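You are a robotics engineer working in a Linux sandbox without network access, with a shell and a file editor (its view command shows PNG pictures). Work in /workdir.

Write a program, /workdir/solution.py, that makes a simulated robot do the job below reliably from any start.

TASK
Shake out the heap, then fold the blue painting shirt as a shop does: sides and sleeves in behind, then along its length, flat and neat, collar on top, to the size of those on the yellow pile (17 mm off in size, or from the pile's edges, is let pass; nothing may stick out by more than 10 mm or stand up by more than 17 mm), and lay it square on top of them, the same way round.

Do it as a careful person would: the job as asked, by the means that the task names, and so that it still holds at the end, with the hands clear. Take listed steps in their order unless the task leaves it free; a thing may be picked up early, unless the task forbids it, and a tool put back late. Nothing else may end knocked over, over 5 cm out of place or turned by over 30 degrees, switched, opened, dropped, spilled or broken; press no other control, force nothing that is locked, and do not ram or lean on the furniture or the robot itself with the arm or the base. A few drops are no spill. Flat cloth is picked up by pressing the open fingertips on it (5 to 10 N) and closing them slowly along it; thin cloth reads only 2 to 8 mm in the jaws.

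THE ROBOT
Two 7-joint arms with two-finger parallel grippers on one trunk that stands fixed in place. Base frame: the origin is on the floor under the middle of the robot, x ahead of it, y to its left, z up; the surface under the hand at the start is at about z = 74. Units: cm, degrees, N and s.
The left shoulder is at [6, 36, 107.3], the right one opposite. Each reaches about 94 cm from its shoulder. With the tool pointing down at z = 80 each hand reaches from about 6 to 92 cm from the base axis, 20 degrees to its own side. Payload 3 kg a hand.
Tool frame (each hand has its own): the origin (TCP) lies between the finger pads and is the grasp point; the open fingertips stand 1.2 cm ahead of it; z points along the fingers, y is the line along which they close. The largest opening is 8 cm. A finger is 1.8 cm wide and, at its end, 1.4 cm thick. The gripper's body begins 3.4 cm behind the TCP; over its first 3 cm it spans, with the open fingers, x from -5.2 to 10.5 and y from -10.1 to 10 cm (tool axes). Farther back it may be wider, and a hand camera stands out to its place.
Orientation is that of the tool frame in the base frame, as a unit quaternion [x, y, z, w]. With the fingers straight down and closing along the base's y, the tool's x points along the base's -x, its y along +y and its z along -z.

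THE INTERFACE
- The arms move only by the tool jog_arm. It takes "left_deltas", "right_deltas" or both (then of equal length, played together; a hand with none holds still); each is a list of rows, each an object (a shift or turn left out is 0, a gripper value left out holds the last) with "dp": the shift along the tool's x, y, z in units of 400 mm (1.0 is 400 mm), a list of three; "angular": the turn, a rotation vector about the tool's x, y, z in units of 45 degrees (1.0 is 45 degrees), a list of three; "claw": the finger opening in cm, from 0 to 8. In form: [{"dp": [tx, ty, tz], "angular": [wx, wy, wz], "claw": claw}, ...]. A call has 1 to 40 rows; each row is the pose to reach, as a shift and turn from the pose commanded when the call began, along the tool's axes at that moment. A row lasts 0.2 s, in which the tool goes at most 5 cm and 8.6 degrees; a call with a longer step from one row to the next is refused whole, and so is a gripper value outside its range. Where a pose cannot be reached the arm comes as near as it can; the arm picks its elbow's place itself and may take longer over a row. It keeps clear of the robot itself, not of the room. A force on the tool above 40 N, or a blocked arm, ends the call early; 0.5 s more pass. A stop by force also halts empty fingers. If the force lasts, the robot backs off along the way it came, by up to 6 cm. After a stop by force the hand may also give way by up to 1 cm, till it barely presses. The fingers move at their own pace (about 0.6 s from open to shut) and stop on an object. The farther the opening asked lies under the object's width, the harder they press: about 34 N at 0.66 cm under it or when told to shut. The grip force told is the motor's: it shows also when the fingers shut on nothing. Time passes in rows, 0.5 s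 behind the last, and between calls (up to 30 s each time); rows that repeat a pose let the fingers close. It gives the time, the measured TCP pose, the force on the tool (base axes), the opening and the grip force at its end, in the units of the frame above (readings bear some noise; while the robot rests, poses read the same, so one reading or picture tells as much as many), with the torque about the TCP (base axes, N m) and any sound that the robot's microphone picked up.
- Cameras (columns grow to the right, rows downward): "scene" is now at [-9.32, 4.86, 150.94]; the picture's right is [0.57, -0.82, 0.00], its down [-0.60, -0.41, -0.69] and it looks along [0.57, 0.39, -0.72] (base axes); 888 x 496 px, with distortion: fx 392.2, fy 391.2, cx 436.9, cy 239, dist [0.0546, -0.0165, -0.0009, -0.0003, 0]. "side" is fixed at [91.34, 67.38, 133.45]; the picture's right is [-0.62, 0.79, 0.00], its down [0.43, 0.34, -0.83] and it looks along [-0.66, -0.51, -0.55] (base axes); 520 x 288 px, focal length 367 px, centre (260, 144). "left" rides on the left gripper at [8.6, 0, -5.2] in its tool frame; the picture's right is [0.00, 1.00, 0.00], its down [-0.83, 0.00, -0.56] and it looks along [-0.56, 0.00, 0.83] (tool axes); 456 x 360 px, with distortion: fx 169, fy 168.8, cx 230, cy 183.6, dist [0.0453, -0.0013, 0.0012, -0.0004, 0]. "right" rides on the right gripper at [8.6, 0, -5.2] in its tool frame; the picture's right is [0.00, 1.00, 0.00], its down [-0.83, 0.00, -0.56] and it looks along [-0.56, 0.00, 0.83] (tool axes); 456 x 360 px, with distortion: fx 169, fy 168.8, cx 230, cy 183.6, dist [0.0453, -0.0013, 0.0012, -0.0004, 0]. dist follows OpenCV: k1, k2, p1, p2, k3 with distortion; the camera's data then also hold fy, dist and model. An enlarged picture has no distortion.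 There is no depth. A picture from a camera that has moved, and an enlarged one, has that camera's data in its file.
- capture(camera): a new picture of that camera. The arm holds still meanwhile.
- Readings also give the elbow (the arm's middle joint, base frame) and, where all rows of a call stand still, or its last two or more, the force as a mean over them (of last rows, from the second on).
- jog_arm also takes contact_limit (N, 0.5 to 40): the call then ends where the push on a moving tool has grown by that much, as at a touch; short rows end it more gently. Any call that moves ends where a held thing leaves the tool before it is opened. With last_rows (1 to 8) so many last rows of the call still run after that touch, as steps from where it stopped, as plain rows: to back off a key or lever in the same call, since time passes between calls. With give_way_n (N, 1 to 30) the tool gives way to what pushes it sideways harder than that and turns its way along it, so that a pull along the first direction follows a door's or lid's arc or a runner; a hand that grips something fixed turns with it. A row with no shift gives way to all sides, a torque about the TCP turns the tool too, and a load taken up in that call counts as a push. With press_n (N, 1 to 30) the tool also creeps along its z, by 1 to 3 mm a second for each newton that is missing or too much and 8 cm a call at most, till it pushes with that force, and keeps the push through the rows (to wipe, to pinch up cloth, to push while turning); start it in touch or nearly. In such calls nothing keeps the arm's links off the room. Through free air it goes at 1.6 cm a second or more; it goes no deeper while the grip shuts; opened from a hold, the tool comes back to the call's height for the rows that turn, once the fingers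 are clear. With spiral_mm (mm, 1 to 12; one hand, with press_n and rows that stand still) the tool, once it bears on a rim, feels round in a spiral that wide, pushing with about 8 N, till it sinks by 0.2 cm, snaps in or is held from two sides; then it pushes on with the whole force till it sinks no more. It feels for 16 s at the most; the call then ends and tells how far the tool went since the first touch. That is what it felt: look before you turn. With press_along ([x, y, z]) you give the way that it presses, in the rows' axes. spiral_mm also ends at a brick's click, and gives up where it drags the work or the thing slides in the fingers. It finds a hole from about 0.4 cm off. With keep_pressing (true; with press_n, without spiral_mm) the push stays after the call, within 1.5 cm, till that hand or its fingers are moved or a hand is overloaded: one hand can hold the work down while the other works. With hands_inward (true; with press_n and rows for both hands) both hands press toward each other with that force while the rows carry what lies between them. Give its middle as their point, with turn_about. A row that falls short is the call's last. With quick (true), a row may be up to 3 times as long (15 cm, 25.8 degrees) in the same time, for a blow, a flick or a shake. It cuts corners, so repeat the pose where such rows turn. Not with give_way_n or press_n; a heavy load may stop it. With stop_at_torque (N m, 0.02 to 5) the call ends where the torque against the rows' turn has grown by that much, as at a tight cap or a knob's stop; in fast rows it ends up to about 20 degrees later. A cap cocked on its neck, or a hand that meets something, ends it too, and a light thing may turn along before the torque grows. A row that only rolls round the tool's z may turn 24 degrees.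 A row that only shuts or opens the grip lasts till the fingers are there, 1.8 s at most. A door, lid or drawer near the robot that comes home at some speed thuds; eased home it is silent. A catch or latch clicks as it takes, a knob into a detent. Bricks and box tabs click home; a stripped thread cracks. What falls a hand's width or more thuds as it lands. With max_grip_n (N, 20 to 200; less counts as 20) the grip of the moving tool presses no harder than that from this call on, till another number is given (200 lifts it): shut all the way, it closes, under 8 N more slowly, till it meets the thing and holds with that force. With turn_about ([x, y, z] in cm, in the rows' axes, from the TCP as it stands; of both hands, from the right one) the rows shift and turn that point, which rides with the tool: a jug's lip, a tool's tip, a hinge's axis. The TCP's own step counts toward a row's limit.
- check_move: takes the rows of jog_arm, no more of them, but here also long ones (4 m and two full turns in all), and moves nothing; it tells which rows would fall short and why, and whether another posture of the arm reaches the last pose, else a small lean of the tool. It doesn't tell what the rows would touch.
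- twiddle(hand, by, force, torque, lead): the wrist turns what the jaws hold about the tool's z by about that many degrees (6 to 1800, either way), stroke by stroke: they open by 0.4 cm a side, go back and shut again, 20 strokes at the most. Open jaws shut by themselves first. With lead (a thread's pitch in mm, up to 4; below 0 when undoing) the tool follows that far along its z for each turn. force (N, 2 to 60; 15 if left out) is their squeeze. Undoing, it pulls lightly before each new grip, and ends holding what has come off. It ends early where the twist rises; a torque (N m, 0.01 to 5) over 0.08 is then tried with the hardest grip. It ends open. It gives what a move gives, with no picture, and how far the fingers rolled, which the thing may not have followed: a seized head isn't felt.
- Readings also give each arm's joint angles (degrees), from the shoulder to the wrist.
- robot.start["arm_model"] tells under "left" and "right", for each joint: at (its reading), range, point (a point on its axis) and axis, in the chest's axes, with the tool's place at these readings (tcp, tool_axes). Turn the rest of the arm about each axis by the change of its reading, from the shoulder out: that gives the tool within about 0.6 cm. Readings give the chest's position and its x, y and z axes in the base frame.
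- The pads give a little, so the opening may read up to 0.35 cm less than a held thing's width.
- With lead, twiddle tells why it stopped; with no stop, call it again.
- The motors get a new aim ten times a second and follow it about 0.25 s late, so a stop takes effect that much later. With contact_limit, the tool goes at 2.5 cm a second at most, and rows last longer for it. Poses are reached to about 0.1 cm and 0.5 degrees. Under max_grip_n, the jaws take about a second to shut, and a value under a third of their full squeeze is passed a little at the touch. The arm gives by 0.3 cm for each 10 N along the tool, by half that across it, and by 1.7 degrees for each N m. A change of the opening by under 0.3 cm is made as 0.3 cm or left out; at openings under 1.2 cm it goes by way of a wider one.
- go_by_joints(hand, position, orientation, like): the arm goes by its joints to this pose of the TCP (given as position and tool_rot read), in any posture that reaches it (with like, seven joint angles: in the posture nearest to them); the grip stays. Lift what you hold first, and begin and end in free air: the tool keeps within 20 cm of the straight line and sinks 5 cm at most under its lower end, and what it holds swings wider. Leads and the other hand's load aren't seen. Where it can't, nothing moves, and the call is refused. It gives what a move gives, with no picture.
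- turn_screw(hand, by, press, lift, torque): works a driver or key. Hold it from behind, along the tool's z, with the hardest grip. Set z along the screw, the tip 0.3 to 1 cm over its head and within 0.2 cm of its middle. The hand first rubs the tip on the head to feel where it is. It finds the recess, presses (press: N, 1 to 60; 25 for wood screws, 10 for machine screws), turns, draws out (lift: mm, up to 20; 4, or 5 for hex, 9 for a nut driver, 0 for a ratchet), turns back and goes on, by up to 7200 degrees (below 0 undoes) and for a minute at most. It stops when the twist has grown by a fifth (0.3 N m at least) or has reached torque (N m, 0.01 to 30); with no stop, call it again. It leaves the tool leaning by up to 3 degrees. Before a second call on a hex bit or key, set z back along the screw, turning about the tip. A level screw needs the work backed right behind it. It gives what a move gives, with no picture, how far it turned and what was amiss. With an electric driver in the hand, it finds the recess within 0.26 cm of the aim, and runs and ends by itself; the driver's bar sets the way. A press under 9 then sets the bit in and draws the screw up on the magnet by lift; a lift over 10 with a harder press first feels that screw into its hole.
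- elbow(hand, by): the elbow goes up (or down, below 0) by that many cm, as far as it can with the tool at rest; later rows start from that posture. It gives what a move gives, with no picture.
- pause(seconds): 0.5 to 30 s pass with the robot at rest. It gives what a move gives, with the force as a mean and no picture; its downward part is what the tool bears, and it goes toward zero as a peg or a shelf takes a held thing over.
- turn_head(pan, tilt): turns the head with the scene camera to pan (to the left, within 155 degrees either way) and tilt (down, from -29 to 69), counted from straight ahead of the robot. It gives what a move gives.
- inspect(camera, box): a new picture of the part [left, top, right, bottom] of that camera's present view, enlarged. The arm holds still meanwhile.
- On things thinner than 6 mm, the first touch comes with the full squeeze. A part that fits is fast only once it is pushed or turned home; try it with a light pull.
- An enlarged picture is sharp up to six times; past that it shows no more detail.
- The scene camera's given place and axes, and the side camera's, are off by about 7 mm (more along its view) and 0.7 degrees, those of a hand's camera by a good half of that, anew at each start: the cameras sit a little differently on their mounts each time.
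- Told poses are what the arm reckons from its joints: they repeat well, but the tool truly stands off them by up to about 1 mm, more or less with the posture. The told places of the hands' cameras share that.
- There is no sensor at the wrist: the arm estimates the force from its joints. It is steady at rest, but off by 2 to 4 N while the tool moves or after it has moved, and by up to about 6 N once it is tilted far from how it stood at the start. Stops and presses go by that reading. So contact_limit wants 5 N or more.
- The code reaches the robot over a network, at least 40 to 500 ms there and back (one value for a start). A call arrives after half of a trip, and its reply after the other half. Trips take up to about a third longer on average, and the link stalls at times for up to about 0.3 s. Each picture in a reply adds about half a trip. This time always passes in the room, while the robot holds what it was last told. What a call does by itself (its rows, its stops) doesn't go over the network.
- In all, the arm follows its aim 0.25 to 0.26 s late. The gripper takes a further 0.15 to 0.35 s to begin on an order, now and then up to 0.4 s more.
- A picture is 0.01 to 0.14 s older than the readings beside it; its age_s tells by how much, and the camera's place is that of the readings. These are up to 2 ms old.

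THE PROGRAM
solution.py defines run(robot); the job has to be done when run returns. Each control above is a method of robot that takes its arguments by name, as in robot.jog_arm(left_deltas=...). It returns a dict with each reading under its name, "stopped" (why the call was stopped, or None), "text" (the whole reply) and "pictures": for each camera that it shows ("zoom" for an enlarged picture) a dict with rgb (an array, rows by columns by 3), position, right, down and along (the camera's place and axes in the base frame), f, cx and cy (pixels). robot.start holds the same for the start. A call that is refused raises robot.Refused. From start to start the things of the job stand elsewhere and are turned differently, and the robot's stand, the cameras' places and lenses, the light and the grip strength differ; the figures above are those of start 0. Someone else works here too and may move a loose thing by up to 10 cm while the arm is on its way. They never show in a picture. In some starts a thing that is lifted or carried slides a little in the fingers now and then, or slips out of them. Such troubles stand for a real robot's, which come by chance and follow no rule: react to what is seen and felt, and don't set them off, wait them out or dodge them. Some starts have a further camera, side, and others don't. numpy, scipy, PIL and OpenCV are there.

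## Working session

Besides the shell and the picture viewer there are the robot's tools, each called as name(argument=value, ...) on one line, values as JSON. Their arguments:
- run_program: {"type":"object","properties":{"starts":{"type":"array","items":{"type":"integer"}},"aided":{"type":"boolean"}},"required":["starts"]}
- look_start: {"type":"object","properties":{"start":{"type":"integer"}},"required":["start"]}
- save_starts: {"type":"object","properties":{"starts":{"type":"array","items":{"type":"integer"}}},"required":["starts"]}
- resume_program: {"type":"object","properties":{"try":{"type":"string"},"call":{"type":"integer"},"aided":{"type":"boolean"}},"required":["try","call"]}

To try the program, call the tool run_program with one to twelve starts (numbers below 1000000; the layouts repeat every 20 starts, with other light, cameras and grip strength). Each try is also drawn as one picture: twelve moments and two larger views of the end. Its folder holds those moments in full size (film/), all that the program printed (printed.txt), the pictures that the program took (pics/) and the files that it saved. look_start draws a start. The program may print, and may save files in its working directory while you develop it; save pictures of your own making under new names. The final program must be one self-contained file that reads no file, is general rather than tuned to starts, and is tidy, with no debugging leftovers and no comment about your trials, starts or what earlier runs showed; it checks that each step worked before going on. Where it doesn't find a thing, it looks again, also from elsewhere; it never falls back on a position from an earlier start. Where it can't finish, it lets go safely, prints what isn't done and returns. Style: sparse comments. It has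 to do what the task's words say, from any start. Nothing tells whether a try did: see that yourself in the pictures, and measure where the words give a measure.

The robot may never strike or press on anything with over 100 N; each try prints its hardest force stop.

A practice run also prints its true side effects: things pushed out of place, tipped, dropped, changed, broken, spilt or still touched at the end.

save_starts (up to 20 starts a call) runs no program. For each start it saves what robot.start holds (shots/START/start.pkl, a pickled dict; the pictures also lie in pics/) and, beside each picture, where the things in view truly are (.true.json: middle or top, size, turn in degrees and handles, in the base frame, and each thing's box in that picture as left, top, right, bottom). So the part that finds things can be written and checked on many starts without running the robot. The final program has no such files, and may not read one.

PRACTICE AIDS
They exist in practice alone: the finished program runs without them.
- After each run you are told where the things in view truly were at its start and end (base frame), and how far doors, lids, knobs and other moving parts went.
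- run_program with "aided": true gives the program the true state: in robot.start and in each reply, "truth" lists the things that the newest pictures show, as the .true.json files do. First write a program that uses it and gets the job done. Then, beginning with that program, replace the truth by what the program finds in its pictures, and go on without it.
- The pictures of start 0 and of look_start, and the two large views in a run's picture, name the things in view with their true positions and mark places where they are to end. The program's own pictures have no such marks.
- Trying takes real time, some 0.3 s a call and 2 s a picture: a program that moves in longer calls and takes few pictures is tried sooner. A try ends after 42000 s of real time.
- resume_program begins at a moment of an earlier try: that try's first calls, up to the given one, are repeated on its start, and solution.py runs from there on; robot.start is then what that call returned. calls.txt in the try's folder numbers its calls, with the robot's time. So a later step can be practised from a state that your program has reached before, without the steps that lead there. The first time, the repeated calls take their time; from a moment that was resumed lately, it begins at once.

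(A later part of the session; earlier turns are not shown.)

```bash
cd /workdir; cat src/d_job.py
```

```text
# ---------------------------------------------------------------- the job

class Job:
    def __init__(self, robot):
        self.robot = robot
        self.arms = Arms(robot)
        self.camera_error = np.zeros(2)
        self.front = self.pile = None
        self.setbacks = 0

    # ---- room around the hands

    def surface(self, point, margin=0.0):
        return self.pile.top if self.pile and self.pile.distance(point) < margin else TABLE

    def clearance(self, pose):
        return min(point[2] - self.surface(point, 0.3) for point in pose[:3] + attitude(pose).apply(HAND_HULL))

    def has_footing(self, pose):
        """Whether both fingers come down beside the pile, or both on it."""
        half = (pose[6] / 2 + 0.7) * unit(pose[3] + 90)
        gaps = [self.pile.distance(fingertips(pose) + side * half) for side in (-1, 1)]
        return min(gaps) > 1.3 or max(gaps) < 0

    def carry(self, hand, point, height, yaw, lean=(0, 0)):
        """A pose for the closed hand, leaning as far as reach needs and high enough to touch nothing."""
        for extra in range(0, 70, 3):
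            pose = tips_at(point, height, yaw, lean + extra * unit(outward(hand, point)))
            if stretch(hand, pose) < 70.2:
                break
        return shifted(pose, up=max(0, 0.5 - self.clearance(pose)))

    def grips(self, hand, point, yaw, opening, tilt=0, twists=(0, -15, 15, -30, 30)):
        """Poses that pinch at a point, best first; the hand tilts only about the line it closes along."""
        found = []
        for twist in twists:
            for limit, lean in product((70.7, 71.4), sorted(range(-34, 28), key=lambda lean: abs(lean - tilt))):
                pose = tips_at(point, self.surface(point) + 0.3, yaw + twist, lean * unit(yaw + twist), opening)
                if stretch(hand, pose) < limit and self.clearance(pose) > 0 and self.has_footing(pose):
                    found.append((abs(twist) + abs(lean - tilt) + 15 * limit, pose))
                    break
        return [pose for _, pose in sorted(found, key=lambda option: option[0])]

    def descend(self, plans, gap=0.7):
        """Brings the open hands down on the grips of the first plan that is in reach; returns its rest."""
        for grips, rest in plans:
            low = {hand: pose - np.r_[attitude(pose).apply([0, 0, gap]), 0, 0, 0, 0] for hand, pose in grips.items()}
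            # The right hand gets under the left forearm before that comes down.
            high = {hand: shifted(pose, up=24 if hand == 'left' and len(low) > 1 else 7) for hand, pose in low.items()}
            for hand, pose in high.items():
                while stretch(hand, pose) > 71:
                    pose[:2] -= unit(outward(hand, pose))
            if self.arms.reaches([high, low, grips, *rest]):
                self.arms.move(high, low)
                return rest
        raise Setback('the hands cannot reach the next grip')

    def withdraw(self):
        """Takes the empty hands up and out of each other's way."""
        left, right = (self.arms.pose[hand] for hand in HANDS)
        key = {'left': shifted(left, up=max(0, 96 - left[2]), opening=8)}
        if norm(right[:3] - PARK[:3]) > 3:
            key['right'] = shifted(right, (PARK[:2] - right[:2]) / 4, max(0, 88 - right[2]), 8)
        while stretch('left', key['left']) > 70.5:
            key['left'][:2] -= unit(outward('left', left))
        return key

    # ---- looking

    def look(self, point, height=48, yaw=0):
        """An enlarged picture by the left hand from above a point, with the right hand parked."""
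        pose = np.r_[point, TABLE + height, yaw, -19 * unit(yaw), 8].astype(float)
        pose[:3] -= attitude(pose).apply(HAND_CAMERA)
        while stretch('left', pose) > 70:
            pose[:2] -= 0.5 * unit(outward('left', pose))
        self.arms.move(self.withdraw(), {'left': pose, 'right': PARK}, exact=False)
        self.arms.settle('right', PARK)
        self.arms.settle('left', pose)
        return self.corrected(self.robot.inspect(camera='left', box=[88, 8, 372, 232])['pictures']['zoom'])

    def corrected(self, picture):
        shift = self.camera_error @ [picture['right'], picture['down']]
        return dict(picture, position=np.asarray(picture['position']) + shift)

    def survey(self):
        """Finds the table's edge, the offset of the hand camera and the pile."""
        self.robot.turn_head(pan=28, tilt=40)
        turned, straight = (self.look(WORK_AREA - (3, 0), yaw=yaw) for yaw in (-180, 0))
        heaps = [find_cloth(picture, 'blue', find_table_front(straight), TABLE + 2) for picture in (turned, straight)]
        if all(heaps) and norm(heaps[0].centre - heaps[1].centre) < 2.5:
            error = (heaps[0].centre - heaps[1].centre) / 2
            self.camera_error = np.linalg.solve(np.array([straight['right'], straight['down']])[:, :2].T, error)
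        self.front = find_table_front(self.corrected(straight))
        self.see_pile()

    def see_pile(self):
        top = self.pile.top if self.pile else TABLE + 4
        centre = self.pile.centre if self.pile else None
        for _ in range(3):
            if centre is None:
                centre = self.search('yellow', top)
            picture = self.look(centre, 36)
            shape = find_cloth(picture, 'yellow', self.front, top - 2)
            centre = shape and shape.centre
            if shape and not shape.cut_off:
                top = self.pile.top if self.pile else self.feel_height(centre)
                self.pile = Pile(find_cloth(picture, 'yellow', self.front, top - 2) or shape, top)
                return
        raise Setback('the yellow pile is not in view')

    def feel_height(self, point):
        above = shifted(self.carry('left', point, TABLE + 10, 0), opening=3)
        self.arms.move({'left': above})
        with suppress(Setback):
            self.arms.jog({'left': [shifted(above, up=-down) for down in np.arange(0.3, 9.5, 0.3)]}, contact_limit=7)
        return TABLE + 10 - (above[2] - self.arms.pose['left'][2])

    def search(self, colour, height=TABLE + 0.3):
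        """The rough place of a cloth from wide pictures, taken from elsewhere if need be."""
        for point in (None, WORK_AREA - (0, 25), WORK_AREA + (5, 20)):
            if point is not None:
                self.look(point)
            for camera in ('left', 'scene'):
                shape = find_cloth(self.robot.capture(camera=camera)['pictures'][camera], colour, self.front, height)
                if shape:
                    return (shape.points.min(0) + shape.points.max(0)) / 2
        raise Setback(f'the {colour} cloth is not in view')

    def see_shirt(self, point=WORK_AREA):
        for _ in range(3):
            picture = self.look(point)
            shirt = find_cloth(picture, 'blue', self.front)
            if shirt and not shirt.cut_off:
                break
            point = self.search('blue')
        if not shirt:
            raise Setback('the blue shirt is not in view')
        if self.pile_moved(picture):
            with suppress(Setback):
                self.see_pile()
        return shirt

    def pile_moved(self, picture):
        yellow = find_cloth(picture, 'yellow', self.front, self.pile.top - 2)
        return yellow and max(map(self.pile.distance, yellow.outline)) > 4

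    # ---- shaking out

    def tip_grips(self, hand, shirt, tip):
        """Grips across a tip of the cloth; after a setback they lie deeper and are turned."""
        inward = heading(shirt.points[norm(shirt.points - tip) < 5].mean(0) - tip)
        point = tip + (1.5 + 0.7 * min(self.setbacks, 3)) * unit(inward)
        yaw = easy_yaw(hand, point, inward + 90 + 35 * (self.setbacks % 2))
        # Close to the shoulder an upright hand would be in line with the forearm.
        tilt = np.clip(2.5 * (43 - norm(point - SHOULDER[hand][:2])), 0, 22)
        tilt *= -np.sign(unit(yaw) @ unit(outward(hand, point)))
        return self.grips(hand, point, yaw, 3.5, tilt, (0, -25, 25, -50, 50, -80, 80))

    def near_spot(self, inset, gap):
        """A place by the table's edge, as near to the right arm as the pile allows."""
        spot = np.array([self.front + inset, 23])
        while min(self.pile.distance(spot + (along, 0)) for along in (0, 6, 12)) < gap:
            spot[1] += 0.5
        return spot

    def trail(self, shirt, tip):
        """Shakes the shirt by one tip and drags it out, with that tip ending near the right arm."""
        self.descend((({'left': grip}, []) for grip in self.tip_grips('left', shirt, tip)), gap=1.6)
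        self.arms.pinch(['left'], 9)
        start, end = np.array([self.front + 23, 72]), self.near_spot(7, 7)
        self.arms.move({'left': shifted(self.arms.pose['left'], up=20)}, {'left': tips_at(start, TABLE + 56, 0)},
                       holding=['left'])
        self.arms.shake(['left'], 12, 3)
        self.arms.move(*({'left': tips_at(start + (end - start) * part, TABLE + height, 0, (-lean, 0)), 'step': 4}
                         for part, height, lean in ((0.03, 50, 0), (0.5, 23, 5), (1, 2, 16))), holding=['left'])
        self.arms.release(['left'])

    def spread(self, shirt, *ends):
        """Shakes the shirt by two ends, pulled straight, and drags it down; returns where the ends lie."""
        def hold(point, height, way, slack=0):
            return {'right': self.carry('right', point, TABLE + height, 55, 12 * unit(55)),
                    'left': self.carry('left', point + (span - slack) * unit(way), TABLE + height, 0), 'step': 4.4}

        rights, lefts = (self.tip_grips(hand, shirt, end) for hand, end in zip(('right', 'left'), ends))
        self.descend(({'right': right, 'left': left}, []) for right, left in product(rights[:3], lefts[:2]))
        self.arms.pinch(HANDS, 9)
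        span = norm(fingertips(self.arms.pose['left']) - fingertips(self.arms.pose['right']))
        way, end = heading(ends[1] - ends[0]), self.near_spot(5.5, 4)
        self.arms.move(hold(ends[0] + (0, 2), 13, way), hold(end + (20, -4), 43, 80), holding=HANDS)
        span = self.arms.pull_taut(50)
        self.arms.shake(HANDS, 12, 2)
        # The long drag unrolls edges that have curled under.
        self.arms.move(hold(end + (35, -8), 33, 78), hold(end + (30, -7), 17, 79), hold(end + (14, -2), 7, 84, 0.5),
                       hold(end + (3, 0), 2.5, 89, 1), hold(end, 2, 90, 2.5), holding=HANDS)
        self.arms.release(HANDS)
        return end, end + (0, span)

    def next_tips(self, shirt, collar, laid):
        """One tip to trail the shirt by, or two to spread it by.

        The aim is the wearer's left sleeve in the right hand and the opposite hem corner in the left:
        laid down from there, the collar lies face up and in reach of both hands.
        """
        gaps = np.array([self.pile.distance(point) for point in shirt.outline])
        free = (shirt.outline[:, 0] > self.front + 0.8) & ((gaps > 3) | (gaps < -1.5))
        if self.setbacks > 1 or not free.any():
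            inside = shirt.points[norm(shirt.points - shirt.centre) < 3 * (self.setbacks + 1)]
            return [peak(inside, inside @ unit(137 * self.setbacks)) if len(inside) else shirt.points[0]]
        points = shirt.outline[free]
        in_reach = norm(points - SHOULDER['right'][:2]) < 82
        if collar:
            up, across = collar.local(points).T
            index = np.argmax(across * (-1 if collar.face_up else 1) - np.abs(up + 10))
            sleeve = points[index]
            if 19 < norm(sleeve - collar.middle) < 32:
                corner = peak(points, norm(points - sleeve) * (norm(points - collar.middle) > 32))
                wide = in_reach[index] and corner[1] > sleeve[1] + 25 and norm(corner - sleeve) > 38
                return [sleeve, corner] if wide else [sleeve]
        if laid:
            right = peak(points, -norm(points - laid[0] + (0, 6)))
            hull = cv2.approxPolyDP(cv2.convexHull(points.astype(np.float32)), 1.2, True)[:, 0]
            beyond = hull[:, 0] > laid[0][0] + 12
            hems = beyond & np.roll(beyond, -1) & (np.abs(norm(np.roll(hull, -1, 0) - hull) - 30) < 3.5)
            if not hems.any() or laid[2] > 1:
                return [peak(points, points[:, 0])]
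            # It lies by both sleeves.
            corner = peak(points, points @ unit(35))
            return [peak(points, -norm(points - laid[1] - (0, 6)))] if shirt.face_up() else [right, corner]
        apart = norm(points[:, None] - points) * in_reach[:, None] * (points[:, None, 1] < points[:, 1] - 15)
        if apart.max() > 33:
            return list(points[list(np.unravel_index(apart.argmax(), apart.shape))])
        return [peak(points, 0.3 * norm(points - shirt.centre) - shirt.bulk(points))]

    # ---- laying out by the shoulders

    def shoulder_hold(self, span, point, height, way, apart=8):
        return {'right': self.carry('right', point, TABLE + height, way, apart * unit(way)),
                'left': self.carry('left', point + span * unit(way), TABLE + height, way - 180, -apart * unit(way))}

    def shoulder_plans(self, collar):
        if not collar or not collar.face_up or min(collar.flanks) < 3.7 or abs(near(collar.facing, -25) + 25) > 65:
            return []
        right, left = collar.grips
        way = near(heading(left - right), 90)
        high = np.array([self.front + 19.5, 25])
        rest = [self.shoulder_hold(collar.span, right, 8, way + np.clip(82 - way, -15, 15)),
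                self.shoulder_hold(collar.span, (right + high) / 2, 27, (way + 2 * 82) / 3),
                self.shoulder_hold(collar.span, high, 47, 82)]
        return [({'right': r, 'left': l}, rest) for tilt in (6, 18)
                for r in self.grips('right', right, way, 4, tilt)[:3]
                for l in self.grips('left', left, way - 180, 4, tilt)[:1]]

    def lay_by_shoulders(self, plans, span):
        """Shakes the shirt by its shoulders and draws it over the table's edge, as far as the right arm reaches."""
        rest = self.descend(plans)
        self.arms.pinch(HANDS, 9)
        self.arms.move(*rest, holding=HANDS)
        self.arms.shake(HANDS, 10, 2)
        y = np.clip(self.pile.hull[:, 0, 1].max() + 5, 22, 29)
        end = np.array([SHOULDER['right'][0] + np.sqrt(84 ** 2 - (y + 36) ** 2), y])
        start = np.array([self.front - 5.5, y + 2.5])
        course = ((start, 45), (start, 31), (start + (end - start) * 0.65, 9), (end, 1.8))
        self.arms.move(*(dict(self.shoulder_hold(span, point, height, 87, 12), step=4) for point, height in course),
                       holding=HANDS)
        self.arms.release(HANDS, rise=5)

    def lies_flat(self, shirt, collar):
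        """Whether the shirt lies face up at its full width, with both sleeves out and its collar away from the robot."""
        if not collar or abs(near(collar.facing, 0)) > 30 or not shirt.face_up():
            return False
        up, across = ((shirt.outline - collar.middle) @ axes_of(heading(collar.middle - shirt.centre)).T).T
        body, sleeves = across[np.abs(up + 25) < 1], across[up > -20]
        return len(body) > 1 and 27 < np.ptp(body) < 35 and min(sleeves.max(), -sleeves.min()) > 16

    def lay_out(self):
        """Works from any state to a shirt that lies flat, with all of it on the table."""
        laid, hung = None, False
        while self.in_time():
            shirt = self.see_shirt(WORK_AREA - (0, 4 * hung))
            collar = find_collar(shirt, 16 if hung else 7)
            flat = hung and self.lies_flat(shirt, collar)
            if flat and shirt.points[:, 0].min() > self.front + 1:
                return shirt, collar
            try:
                if flat and collar.middle[0] < self.front + 50 and self.setbacks < 3:
                    self.tug(collar)
                elif self.setbacks < 2 and (plans := self.shoulder_plans(collar)):
                    self.lay_by_shoulders(plans, collar.span)
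                    laid, hung = None, True
                elif len(tips := self.next_tips(shirt, collar, laid)) == 2:
                    laid, hung = (*self.spread(shirt, *tips), laid[2] + 1 if laid else 1), False
                else:
                    self.trail(shirt, *tips)
                    laid, hung = None, False
                self.setbacks = 0
            except Setback as setback:
                self.recover(setback)
        raise Setback('the shirt could not be laid out')

    def tug(self, collar):
        """Draws the shirt by its neck until the hem is on the table."""
        point = collar.back - 1.5 * unit(collar.facing)
        distance = max(self.front + 2 * self.pile.length + 2.5 - collar.middle[0], 4)
        self.descend(({'left': grip}, []) for grip in self.grips('left', point, -90, 4))
        self.arms.pinch(['left'], 9)
        self.arms.move(*(dict(left=self.carry('left', point + (distance * part, 0), TABLE + height, -90), step=2.5)
                         for part, height in ((0.2, 1.5), (0.8, 1.5), (1, 0.7))), holding=['left'])
        self.arms.release(['left'], rise=6)

    # ---- folding

    def fold_behind(self, shirt, line, side, heights, swings, goal=None):
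        """Lifts the shirt along a line from hem to shoulder and lays it again with the outer part under it."""
        way = heading(line[1] - line[0])
        along, inward = unit(way), unit(way - 90 * side)
        hem, shoulder = (shirt.rim(np.mean(line, axis=0), sign * along) - 1.5 * sign * along for sign in (-1, 1))
        end, end_way = goal or (hem - 0.8 * inward, way)
        back = unit(end_way - 90 * side)

        def hold(point, way, lifts, swings, tension, twist, lean, roll=0):
            span = norm(shoulder - hem) + tension
            right = point + (2.2 + swings[0]) * back
            left = point + span * unit(way) + (1.7 + swings[1]) * back
            left += (right - left) * (1 - span / np.hypot(norm(left - right), lifts[1] - lifts[0]))
            return {'right': self.carry('right', right, TABLE + lifts[0], way + twist,
                                        lean * unit(way + twist) + roll * back),
                    'left': self.carry('left', left, TABLE + lifts[1], way)}

        def plans():
            for right, left, roll in product(self.grips('right', hem, way, 5, 8, (0, 15, 30))[:3],
                                             self.grips('left', shoulder, way, 4, 0, (0, -15))[:1], (15, 15 - 30 * side)):
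                hand = right[3] - way, norm(right[4:6])
                yield {'right': right, 'left': left}, [
                    hold(hem, way, (3, 3), (0.5, 0.5), 0.4, *hand),
                    hold((hem + end) / 2, (way + end_way) / 2, 0.75 * np.array(heights), np.array(swings) / 2, 0.9, *hand),
                    hold(end, end_way, heights, swings, 1.1, *hand, roll),
                    dict(hold(end, end_way, (4, 5), (6, 7), 1.1, *hand, roll), step=3),
                    dict(hold(end, end_way, (1.3, 1.4), (0.3, 0.3), 1.1, *hand), step=2),
                    hold(end, end_way, (1.2, 1.3), (0, 0), 0.2, *hand)]

        rest = self.descend(plans())
        self.arms.pinch(HANDS, 10, creep=inward)
        self.arms.move(*rest, holding=HANDS)
        self.arms.release(HANDS, -2.7 * back, 3.5)

    def strip_site(self):
        """Hem corner and direction for the first folded edge: clear of the pile, and near the right arm."""
        pile, sites = self.pile, []
        for way, y in product(range(0, 16, 2), np.arange(20, 32, 0.25)):
            along, across = unit(way), unit(way + 90)
            corner = np.array([self.front + 2.2 + pile.width * along[1], y])
            if min(pile.distance(corner + a * along) - 1.8 * (16 < a < 26) for a in range(0, 46, 2)) > 1.3:
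                hem, middle = (norm(corner + a * along + b * across - SHOULDER['right'][:2])
                               for a, b in ((2, pile.width - 1.5), (pile.length - 2, 2)))
                sites.append((max(hem - 3, middle), way, corner))
        if not sites:
            raise Setback('there is no room beside the pile')
        _, way, corner = min(sites, key=lambda site: site[0])
        return corner, way

    def fold_first_side(self, shirt, collar):
        """Folds the right side behind; returns the hem corner and direction of the folded edge."""
        width = self.pile.width - SPREAD
        way = heading(collar.middle - shirt.centre)
        corners = [shirt.farthest(unit(way + turn)) for turn in (135, -135)]
        hem = np.mean(corners, axis=0)
        if norm(corners[0] - corners[1]) < 1.4 * self.pile.width or norm(collar.middle - hem) < 1.75 * self.pile.length:
            raise Setback('the hem does not lie flat')
        aside = (width / 2 + 0.4) * unit(heading(collar.middle - hem) - 90)
        corner, site = self.strip_site()
        self.fold_behind(shirt, [hem + aside, collar.middle + aside], -1, (14, 23), (18, 25),
                         (corner + 1.5 * unit(site), site))
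        return corner, site

    def fold_second_side(self, corner, site):
        """Folds the left side behind; returns the middle and direction of the strip."""
        shirt = self.see_shirt(corner + 23 * unit(site) + 12 * unit(site + 90))
        width = self.pile.width - SPREAD
        point, facing = shirt.side(site - 90)
        along, across = unit(facing + 90), -unit(facing)
        if np.percentile((shirt.points - point) @ across, 0.2) < -1:
            raise Setback('the first side is not folded in')
        point = point + along * ((shirt.centre - point) @ along)
        line = [point - 20 * along + (width + 0.2) * across, point + 20 * along + (width - 0.2) * across]
        self.fold_behind(shirt, line, 1, (13, 18), (13, 15))
        return point + width / 2 * across, facing + 90

    def measure_strip(self, middle, way):
        """The middle of the line for the last fold, the strip's direction and its width there."""
        shirt = self.see_shirt(middle)
        (a, facing_a), (b, facing_b) = shirt.side(way - 90), shirt.side(way + 90)
        way = (facing_a + facing_b) / 2
        along, across = unit(way), unit(way + 90)
        local = (shirt.outline - (a + b) / 2) @ axes_of(way).T
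        if not -3.3 < np.ptp(local[:, 1]) - self.pile.width < 0.8:
            raise Setback('the sides are not folded to the size of the pile')
        middle = (a + b) / 2 + (local[:, 0].max() - self.pile.length - 0.6) * along
        a, b = shirt.rim(middle, -across), shirt.rim(middle, across)
        return (a + b) / 2, way, norm(b - a)

    def lay_on_pile(self, middle, way):
        """Lifts the strip by its middle and lays it on the pile with the lower half under the collar's half."""
        self.see_pile()
        middle, way, width = self.measure_strip(middle, way)
        pile, reach = self.pile, width / 2 - 4.2
        ahead = unit(pile.facing)

        def hold(point, height, way, right, twist, lean, apart):
            across = unit(way + 90)
            return {'right': self.carry('right', point - (right + 0.2) * across, height, way + 90 + twist,
                                        apart[0] * across + lean * unit(way)),
                    'left': self.carry('left', point + (reach + 0.2) * across, height, way - 90,
                                       -apart[1] * across + lean * unit(way))}

        def plans():
            rights = [(offset, grip) for offset in reach + np.arange(3) for grip in self.grips(
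                'right', middle - offset * unit(way + 90), way + 90, 7.2, 15, (0, -10, -20, -35, 15))[:2]]
            for (offset, right), (lean, last) in product(rights, ((25, 35), (25, 22), (15, 10))):
                twist, tilt = right[3] - way - 90, norm(right[4:6])
                apart = (tilt, np.clip(34 - tilt, 8, 24))
                rest = [hold(middle, TABLE + 5, way, offset, twist, 0, apart),
                        hold(middle, pile.top + 25, way, offset, twist, lean / 2, (17, 17))]
                for place, height, tip, step in ((pile.length / 2, 25, lean, 4), (pile.length / 2 + 1.3, 21, lean, 3),
                                                 (-3, 6.5, lean, 3), (3 - pile.length / 2, 1.1, last, 2)):
                    key = hold(pile.at(place, 0), pile.top + height, pile.facing, offset, twist / 2, tip, (17, 17))
                    rest.append(dict(key, step=step))
                for left in self.grips('left', middle + reach * unit(way + 90), way - 90, 7.2, apart[1])[:1]:
                    yield {'right': right, 'left': left}, rest

        rest = self.descend(plans())
        self.arms.pinch(HANDS, 10)
        self.arms.move(*rest[:3], holding=HANDS)
        self.arms.move(*rest[3:], holding=HANDS)
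        held = dict(self.arms.pose)
        self.arms.move(*({hand: shifted(held[hand], -back * ahead, up, 3) for hand in HANDS}
                         for back, up in ((0, 0.5), (1.5, 1), (3, 2), (4, 9))))

    def pat(self):
        """Presses the ridges of the folded shirt down, from the collar's end to the fold."""
        keys = []
        for place in ((6, 5.3), (2, 5.3), (-2, 5.3), (-8, 5.3), (-8, -5.3), (-2, -5.3), (2, -5.3), (6, -5.3)):
            pose = self.carry('left', self.pile.at(*place), self.pile.top + 0.9, self.pile.facing)
            keys += [{'left': shifted(pose, up=up, opening=3)} for up in (4, 0, 0, 4)]
        self.arms.move({'left': shifted(keys[0]['left'], up=5)}, *keys)

    def nudge(self, place, side):
        """Pushes a side of the folded shirt in where it hangs over the pile."""
        pile, keys = self.pile, []
        for out, up, step in ((4.5, 6, 4.6), (4.5, -0.5, 4), (1.3, -0.5, 1), (1, 0.3, 0.5),
                              (0, 0.3, 0.6), (0, 0.3, 1), (2, 0.5, 2), (3, 6, 4)):
            pose = self.carry('left', pile.at(place, side * (pile.width / 2 + out)), pile.top + up, pile.facing - 90)
            keys.append({'left': shifted(pose, opening=3), 'step': step})
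        self.arms.move(*keys)

    def see_result(self):
        """The outline of the folded shirt along and across the pile, and how far it lies beyond each edge."""
        pile = self.pile
        picture = self.look(pile.centre, 36)
        shirt = find_cloth(picture, 'blue', self.front, pile.top + 1.5)
        if not shirt or self.pile_moved(picture):
            raise Setback('the shirt is not on the pile')
        outline = (shirt.outline - pile.centre) @ axes_of(pile.facing).T
        return outline, np.r_[outline.max(0), -outline.min(0)] - np.tile([pile.length, pile.width], 2) / 2

    def square_up(self):
        """Pushes in what hangs over, pats the shirt flat and checks its edges against the pile's."""
        for attempt in range(3):
            outline, beyond = self.see_result()
            sides = [side for side, over in ((1, beyond[1]), (-1, beyond[3])) if 0.8 < over < 3.2]
            if attempt == 2 or attempt and not sides:
                break
            for side in sides:
                bulge = outline[side * outline[:, 1] > np.max(side * outline[:, 1]) - 0.5]
                self.nudge(np.clip(np.median(bulge[:, 0]), -8, 8), side)
            self.pat()
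        if np.abs(beyond).max() > 1.7 or np.abs(beyond[:2] + beyond[2:] - 0.4).max() > 2:
            raise Setback('the folded shirt does not match the pile')

    # ---- the whole

    def put_down(self, held):
        """Lowers what the hands hold on the free part of the table."""
        pose = dict(self.arms.pose)
        way = np.array([52, 27 if 'right' in held else 45]) - pose[held[-1]][:2]
        aside = {'left': np.array([55., 66, 105, 0, 0, 0, 8]), 'right': PARK}
        free = {hand: key for hand, key in self.withdraw().items() if hand not in held}
        self.arms.move(dict(free, **{hand: shifted(pose[hand], up=3) for hand in held}),
                       {hand: aside[hand] for hand in HANDS if hand not in held} or {held[0]: shifted(pose[held[0]], up=3)},
                       *({hand: self.carry(hand, pose[hand][:2] + way * part, TABLE + height, pose[hand][3])
                          for hand in held} for part, height in ((0.4, 48), (1, 44), (1, 8))), exact=False)

    def let_go(self):
        held = [hand for hand in HANDS if self.arms.holds(hand)]
        if any(self.arms.pose[hand][2] > self.surface(self.arms.pose[hand]) + 6 for hand in held):
            with suppress(Setback):
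                self.put_down(held)
        low = [hand for hand, pose in self.arms.pose.items() if pose[6] == 0 or pose[2] < self.surface(pose, 5) + 6]
        with suppress(Setback):
            self.arms.release(low)

    def in_time(self):
        return self.arms.state['time_s'] < TIME_LIMIT and self.setbacks < 12

    def recover(self, setback):
        print(f'Trying again, as {setback}.')
        self.setbacks += 1
        self.let_go()

    def insist(self, step, *arguments):
        """Takes a step anew if its pinch misses."""
        for _ in range(2):
            try:
                return step(*arguments)
            except Miss as miss:
                self.recover(miss)
        return step(*arguments)

    def work(self):
        while True:
            try:
                edge = self.fold_first_side(*self.lay_out())
                strip = self.insist(self.fold_second_side, *edge)
                self.insist(self.lay_on_pile, *strip)
                return self.square_up()
            except Setback as setback:
                if not self.in_time():
                    raise
                self.recover(setback)


def run(robot):
    job = Job(robot)
    try:
        job.survey()
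        job.work()
        print('The folded shirt lies on the pile.')
    except (Setback, robot.Refused) as trouble:
        print(f'Not done: {trouble}.')
        job.let_go()
        with suppress(Setback):
            job.arms.move(job.withdraw())
```

```bash
cd /workdir/src; cat build.sh; echo ----; cat y_all.py; echo ----; cat z_dev.py; echo ----; cat v.py; echo ----; cat seq.py; echo; echo ----; cat ed.py; echo ----; cat mock3.py; ls /workdir/runs
```

```text
#!/bin/bash
cd /workdir/src; cat a_head.py b_vision.py c_motion.py d_job.py "$@" > /workdir/solution.py
cat a_head.py b_vision.py c_motion.py d_job.py > /tmp/clean.py
----

SNAP = {'spread/shake': ['scene'], 'lay_flat': ['scene'], 'lay_crosswise': ['scene'], 'lay_on_pile': ['scene']}
TIME_LIMIT = 340
_find_collar = find_collar


def find_collar(shape, flank, misfit):
    best = _find_collar(shape, flank, misfit)
    loose = _find_collar(shape, 0, 30)
    print('   area %.0f' % (shape.mask.sum() * CELL ** 2), 'collar', best and round(best.misfit, 1), 'loose',
          loose and (round(loose.misfit, 1), np.round(loose.flanks, 1).tolist(), np.round(loose.middle).tolist(), round(loose.facing)))
    return best


_see_result = Job.see_result


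def see_result(self):
    outline, beyond = _see_result(self)
    print('   beyond', np.round(beyond, 1))
    return outline, beyond


Job.see_result = see_result


def stage(robot):
    global Job
    plain = Job
    jobs = []
    Job = lambda robot: jobs.append(plain(robot)) or jobs[0]
    _plain_run(robot)
    job = jobs[0]
    p = job.pile
    print('front', job.front, 'err', job.camera_error, 'pile', p.centre, p.facing, p.length, p.width, p.top)
    if p.distance(job.arms.pose['left']) < 12:
        stereo(job, p.centre, p.top + 2)
----


# ================================================================ dev epilogue
import sys as _sys, time as _time, pickle as _pickle, traceback as _tb
_T0 = _time.time()
_plain_run = run


def _where():
    f, names = _sys._getframe(2), []
    while f:
        if f.f_code.co_name not in ('run', 'work', 'jog', 'move', '<genexpr>', '<listcomp>', 'call', '<module>', 'stage', 'reaches', 'insist', 'lay_out') and f.f_globals is globals():
            names.append(f.f_code.co_name)
        f = f.f_back
    return '/'.join(names[::-1])


class Logged:
    def __init__(self, robot):
        self.r, self.start, self.Refused, self.n = robot, robot.start, robot.Refused, 0

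    def __getattr__(self, name):
        def call(**kw):
            tag = _where()
            reply = getattr(self.r, name)(**kw)
            self.n += 1
            if name == 'check_move':
                if 'every row' not in reply['text']:
                    print(f'  #{self.n} CHECK {tag}: ' + reply['text'].replace('\n', ' ')[:260])
                return reply
            if name in ('capture', 'inspect'):
                print(f'  #{self.n} {name} {kw.get("camera")} {tag}')
                for t in reply.get('truth') or []:
                    if 'blue painting' in t['name']:
                        print('     truth', *(f'{k}={t.get(k)}'.replace(' ', '') for k in ('corners', 'own_corners', 'neck', 'top_z')))
                        break
                return reply
            s = f'#{self.n} t={reply["time_s"]:.1f} r={_time.time() - _T0:.0f} {tag if name == "jog_arm" else name}'
            for h in HANDS:
                s += ' | %s %s w%.2f F%s q%s' % (h[0], np.round(reply[h + '_position'], 1).tolist(), reply[h + '_grip_width'],
                                                 np.round(reply[h + '_contact_force']).astype(int).tolist(),
                                                 np.round(reply[h + '_joint angles']).astype(int)[[2, 4, 5]].tolist())
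            print(s.replace(', ', ','), reply['stopped'] or '', flush=True)
            for where, cameras in SNAP.items():
                if name == 'jog_arm' and tag.endswith(where):
                    for camera in cameras:
                        self.r.capture(camera=camera)
                        self.n += 1
                        print(f'  #{self.n} snap {camera}')
            return reply
        return call


def run(robot):
    try:
        stage(Logged(robot))
    except Exception:
        print(_tb.format_exc())


def sideviews(job):
    """Low oblique views of the finished pile."""
    pile = job.pile
    for way in (pile.facing - 90, pile.facing):
        target = np.r_[pile.centre, pile.top]
        for yaw in (way,):
            pose = np.r_[0, 0, 0, yaw, 35 * unit(yaw), 8].astype(float)
            axes = attitude(pose)
            pose[:3] = target - 30 * axes.apply([-0.56, 0, 0.83]) - axes.apply(HAND_CAMERA)
            pose[2] = max(pose[2], pile.top + 9)
            key = {'left': pose}
            if job.arms.reaches([key]):
                job.arms.move(key, exact=False)
                job.robot.inspect(camera='left', box=[128, 90, 332, 250])


def stereo(job, centre, top):
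    for side in (-1, 1):
        pose = np.r_[centre + (1, 6 * side), top + 30, 0, -15, 0, 8].astype(float)
        pose[:3] -= attitude(pose).apply(HAND_CAMERA)
        job.arms.move(job.withdraw(), {'left': pose, 'right': PARK}, exact=False)
        job.robot.inspect(camera='left', box=[125 - 32 * side, 35, 335 - 32 * side, 205])
----
import sys; sys.path.insert(0,'/workdir/dev')
from vis import load,ortho,montage
import glob,cv2,numpy as np
def P(run,n): return load(glob.glob(f'/workdir/runs/{run}/pics/{n:03d}_*.png')[0])
def O(run,n,z=74.3,box=(28,92,8,68),s=8): return ortho(P(run,n),z,*box,s=s)
from piles import P as PL, corners
import os
def NS(r): return sorted(int(f[:3]) for f in os.listdir('/workdir/runs/'+r+'/pics') if f.endswith('png'))
def onpile(r,n,z=79,s=16):
    k=int(r.split('start')[1])%20; c=np.round(PL[k]['centre']).astype(int); box=(c[0]-17,c[0]+17,c[1]-17,c[1]+17)
    im=ortho(P(r,n),z,*box,s=s,grid=False); C=corners(PL[k])
    cv2.polylines(im,[np.c_[(box[3]-C[:,1])*s,(box[1]-C[:,0])*s].astype(np.int32)],True,(255,0,255)); return im
from vis import project
from scipy import ndimage as ndi
def hmap(a,b,c,z0,z1,half=15,s=8):
    box=(int(c[0]-half),int(c[0]+half),int(c[1]-half),int(c[1]+half)); zs=np.arange(z0,z1,.1); S=[]
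    def hp(p,z):
        g=ortho(p,z,*box,s=s,grid=False).astype(np.float32).sum(2); g=np.log(g+10); return cv2.GaussianBlur(g,(0,0),.7)-cv2.GaussianBlur(g,(0,0),3)
    for z in zs:
        A,B=hp(a,z),hp(b,z); G=lambda x:cv2.GaussianBlur(x,(0,0),4.5)
        S.append(G(A*B)/np.sqrt(G(A*A)*G(B*B)+1e-12))
    S=np.array(S); H=zs[S.argmax(0)]; q=S.max(0)
    im=ortho(a,np.median(H[q>.4]),*box,s=s,grid=False); blue=(im[...,2].astype(int)-im[...,0]>40)
    ok=ndi.binary_erosion(blue,iterations=5)&(q>.3); H=ndi.median_filter(H,5)
    col=cv2.applyColorMap(np.clip((H-z0)/(z1-z0)*255,0,255).astype(np.uint8),cv2.COLORMAP_TURBO)[...,::-1].copy(); col[~ok]=im[~ok]//2
    col=cv2.resize(col,None,fx=2,fy=2)
    for i in range(16,H.shape[0],24):
        for j in range(16,H.shape[1],24):
            if ok[i,j]: cv2.putText(col,'%.1f'%(H[i,j]-z0),(2*j-12,2*i+4),0,.4,(0,0,0))
    return col,H[ok]
----
import sys,re,ast
from v import *
def looks(r):
    """(picture number, tag, truth line, notes) for each inspect / capture right"""
    L=open(f'/workdir/runs/{r}/printed.txt').read().split('\n'); files=sorted(f for f in os.listdir(f'/workdir/runs/{r}/pics') if f.endswith('png'))
    ev=[(i,l) for i,l in enumerate(L) if re.match(r'  #\d+ (inspect|capture|snap)',l)]
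    files=files[len(files)-len(ev):]; out=[]; 
    for (i,l),f in zip(ev,files):
        t=[x for x in L[:i] if x.startswith('#')]; t=t[-1].split()[1] if t else ''
        out.append((int(f[:3]),l.split(None,1)[1],L[i+1] if 'truth' in L[i+1] else '',t,l.split()[0]))
    return out
def draw(r,e,box=(28,88,12,80),s=5):
    im=O(r,e[0],box=box,s=s)
    m=re.search(r'own_corners=(\S+) neck=(\S+)',e[2])
    if m:
        for p,c,n in zip(ast.literal_eval(m[1])+[ast.literal_eval(m[2])],[(255,0,0)]*2+[(255,255,0)]*2+[(0,255,0)],'HHSSN'):
            cv2.putText(im,n,(int((box[3]-p[1])*s)-4,int((box[1]-p[0])*s)+4),0,.45,c,2)
    return im
if __name__=='__main__':
    ims=[];lab=[]
    for r in sys.argv[2:]:
        for e in looks(r):
            if re.search(sys.argv[1],e[1]): ims.append(draw(r,e)); lab.append(f'{r[-7:]} p{e[0]} {e[4]} {e[3]} {e[1].split("/")[-1][:8]}')
    montage(ims,6,labels=lab)

----
def sub(f,a,b):
    s=open(f).read(); assert s.count(a)==1,(f,a,s.count(a)); open(f,'w').write(s.replace(a,b))
def between(f,a,b,new):
    s=open(f).read(); i=s.index(a); j=s.index(b,i) if b else len(s); open(f,'w').write(s[:i]+new+s[j:])
----
"""Closed-loop mock with my rough cloth model: python3 mock3.py flags seeds...  (v verbose, f stop when flat, p pictures)"""
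import sys,os; os.environ['OPENBLAS_NUM_THREADS']='1'; sys.path.insert(0,'/workdir/dev/sur')
from cloth import Cloth
from mock2 import *
from vis import montage
import io,contextlib,traceback
cv2.setNumThreads(1)
class Done(BaseException): pass
def where():
    f,n=sys._getframe(1),[]
    while f:
        if f.f_code.co_filename.endswith('solution.py'): n.append(f.f_code.co_name)
        f=f.f_back
    return n
class Phys(Mock):
    def __init__(s,seed,verbose=False,miss=.05):
        Mock.__init__(s,seed%20,verbose=verbose); s.rng=r=np.random.default_rng(seed); s.miss=miss; s.c=c=Cloth(bend=r.choice([4000,8000])); s.ims=[]; s.acts=[]
        t=PILES[s.k]; f=t['yaw']+90; c.pile=(np.array(t['centre'][:2]),np.array([U(f),U(f+90)])); I=np.eye(3); a=r.uniform(0,360)
        c.put(np.c_[(c.V+(0,21))@np.array([U(a),U(a+90)])+(58,42),np.full(c.n,125)]); i=r.integers(c.n); c.grab('x',[i],[[0,0,0]],(c.x[i].copy(),I))
        c.go(1.5,{'x':(np.array([58,42,128.]),I)}); c.go(1)
        for z in range(120,78,-6): c.go(.25,{'x':(np.r_[(58,42)+5*U(z*15),z],I)})
        c.drop('x'); c.go(1)
        s.sp=[]
        for p in SPOTS:
            t=np.argmin(np.linalg.norm(c.V[c.T].mean(1)-(p[0],-p[1]),axis=1)); s.sp.append(t)
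    def where(s): return where()
    def pose(s,h): x,R,_,_=s.arm[h].fk(s.arm[h].q); return x,R
    def ground(s,p):
        c,ax=s.c.pile; return 78.2 if (np.abs(ax@(p[:2]-c))<(11.4,9.4)).all() else 74
    def jog_arm(s,left_deltas=None,right_deltas=None,quick=False,press_n=None,contact_limit=None,**kw):
        rows={h:r for h,r in (('left',left_deltas),('right',right_deltas)) if r}; c=s.c; wh=where(); tag='/'.join(w for w in wh[::-1] if w not in('run','work','jog','move','stage'))
        n=len(next(iter(rows.values()))); assert 1<=n<=40 and all(len(r)==n for r in rows.values()),n
        o={h:s.pose(h) for h in rows}; last={h:(np.zeros(3),Rot.identity()) for h in rows}; worst={}; gap=99; stopped=None; f0=dict(c.force); top=0
        if press_n:
            for h in rows:
                x,R=o[h]; low=x[2]-np.abs(R[2])@(.9,s.w[h]/2+1.4,1.2); o[h]=(x+R[:,2]*(low-s.ground(x)-.15)/-R[2,2],R)
        for i in range(n):
            dt=.2
            for h,r in rows.items():
                a=s.arm[h]; dp=np.array(r[i].get('dp',[0,0,0]))*40; dr=Rot.from_rotvec(np.array(r[i].get('angular',[0,0,0]))*np.pi/4); m=3 if quick else 1
                assert np.linalg.norm(dp-last[h][0])<=5*m and np.degrees((last[h][1].inv()*dr).magnitude())<=8.6*m,(h,i,dp,last[h][0])
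                if contact_limit: dt=max(dt,np.linalg.norm(dp-last[h][0])/2.5)
                last[h]=(dp,dr); a.q,e,an=a.ik(o[h][0]+o[h][1]@dp,Rot.from_matrix(o[h][1])*dr,it=25)
                if e>.3 or an>1.5: worst[h]=max(worst.get(h,(0,)),(round(float(e),1),round(float(an),1),i,np.degrees(a.q).round().tolist()))
                if 'claw' in r[i]:
                    w=r[i]['claw']; assert 0<=w<=8; s.w[h]=w
                    if w>1 and h in c.held: c.drop(h)
                    if w==0:
                        x,R=s.pose(h); l=(c.x-x)@R; d=np.hypot(l[:,0],l[:,1]); ids=np.nonzero((d<max(1.35,d.min()+.01))&(d<1.7)&(np.abs(l[:,2])<4))[0]
                        if len(ids) and s.rng.random()>s.miss: c.grab(h,ids,l[ids]*(1,1,0)+(0,0,.7),(x,R)); s.w[h]=.3
                        s.acts.append((h[0],np.round(c.V[ids].mean(0)).astype(int).tolist() if h in c.held else None))
            c.go(dt,{h:s.pose(h) for h in rows if h in c.held}); s.t+=.45 if press_n else dt
            top=max([top]+[np.linalg.norm(f) for f in c.force.values()])
            if i%3==2 or i==n-1: gap=min(gap,s.gap())
            if contact_limit:
                if any(np.linalg.norm(c.force[h]-f0[h])>contact_limit/3 for h in c.held) or any(not c.held and s.pose(h)[0][2]<s.ground(s.pose(h)[0])+1.3 for h in rows): stopped='touch'; break
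        c.go(.7); s.t+=.7+bool(press_n)*1.3
        if worst: s.warn.append(f'SHORT {tag} {worst}')
        if gap<0: s.warn.append(f'GAP {tag} {gap:.1f}')
        if top>5: s.warn.append(f'PULL {tag} {top:.1f}')
        st=s.state(); st['stopped']=stopped
        [s.acts.append(w) for w in wh if w in ('trail','spread','lay_crosswise','lay_flat','tug','fold_behind','lay_on_pile','nudge') and w not in s.acts[-1:] and press_n is None and c.held and 'release' not in wh]
        if s.v: print(f'{s.t:6.1f} {tag:45s} n={n} gap={gap:.0f}',np.round(st['left_position'],1),np.round(st['right_position'],1),stopped or '')
        return st
    def shot(s,camera,box=None):
        s.poly=np.array([(0,0),(0,.1),(.1,0)],float); wh=s.where; s.where=lambda:[]; p=Mock.shot(s,camera,box); s.where=wh; c=s.c; im=p['rgb']
        true=dict(p,position=p['position']+(s.err[0]*p['right']+s.err[1]*p['down'])*(camera in s.arm)); uv=(project(true,c.x)*16).astype(np.int32)
        for t in c.T: cv2.fillConvexPoly(im,uv[t],(75,125,195),cv2.LINE_8,4)
        for t in s.sp:
            X=c.x[c.T[t]]
            if np.cross(X[1]-X[0],X[2]-X[0])@(p['position']-X[0])>0: cv2.fillConvexPoly(im,uv[c.T[t]],(230,220,100),cv2.LINE_8,4)
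        if {'see_shirt','see_result'}&set(where()):
            s.ims.append((c.top(4),f'{s.t:.0f}')); s.acts.append(f'|{len(s.ims)-1}')
        return p
if __name__=='__main__':
    fl=sys.argv[1]; src=open(os.environ.get('SOL','/tmp/clean.py')).read(); ims=[]; labs=[]; T=[]
    for k in sys.argv[2:]:
        g={}; exec(compile(src,'solution.py','exec'),g); m=Phys(int(k),'v' in fl); out=io.StringIO()
        if 'f' in fl:
            def stop(*a,**k): raise Done
            g['Job'].fold_behind=stop
        with contextlib.redirect_stdout(sys.stdout if 'v' in fl else out):
            try: g['run'](m)
            except Done: print('flat')
            except Exception: print(traceback.format_exc())
        print('== seed',k,'time',round(m.t),' '.join(a if isinstance(a,str) else f'{a[0]}{a[1]}'.replace(' ','') for a in m.acts).replace('|','\n   ' if 'l' in fl else '|')); T.append(round(m.t))
        print('   ',out.getvalue().replace('Trying again, as ','').replace('\n',' / ')[:1500])
        if 'w' in fl: [print('   ',w[:200]) for w in m.warn[:12]]
        for j,(im,t) in enumerate(m.ims[:16]): ims.append(im); labs.append(f'{k}:{j} t={t}')
        sys.stdout.flush()
    print('times',T,'mean',np.mean(T))
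    if 'p' in fl: montage(ims[:56],7,labels=labs,out='/workdir/dev/m%s.jpg'%sys.argv[2])
002_start0
003_start0
003_start1
003_start10
003_start11
003_start2
003_start3
003_start4
003_start5
003_start6
003_start7
003_start8
003_start9
004_start9
005_start9
006_start9
007_start9
008_start9
009_start9
010_start9
011_start9
012_start9
013_start9
014_start9
015_start9
016_start9
017_start9
018_start9
019_start9
020_start9
021_start9
022_start9
023_start0
023_start1
023_start2
023_start4
024_start0
024_start1
024_start13
024_start6
025_start12
025_start14
025_start15
025_start17
```

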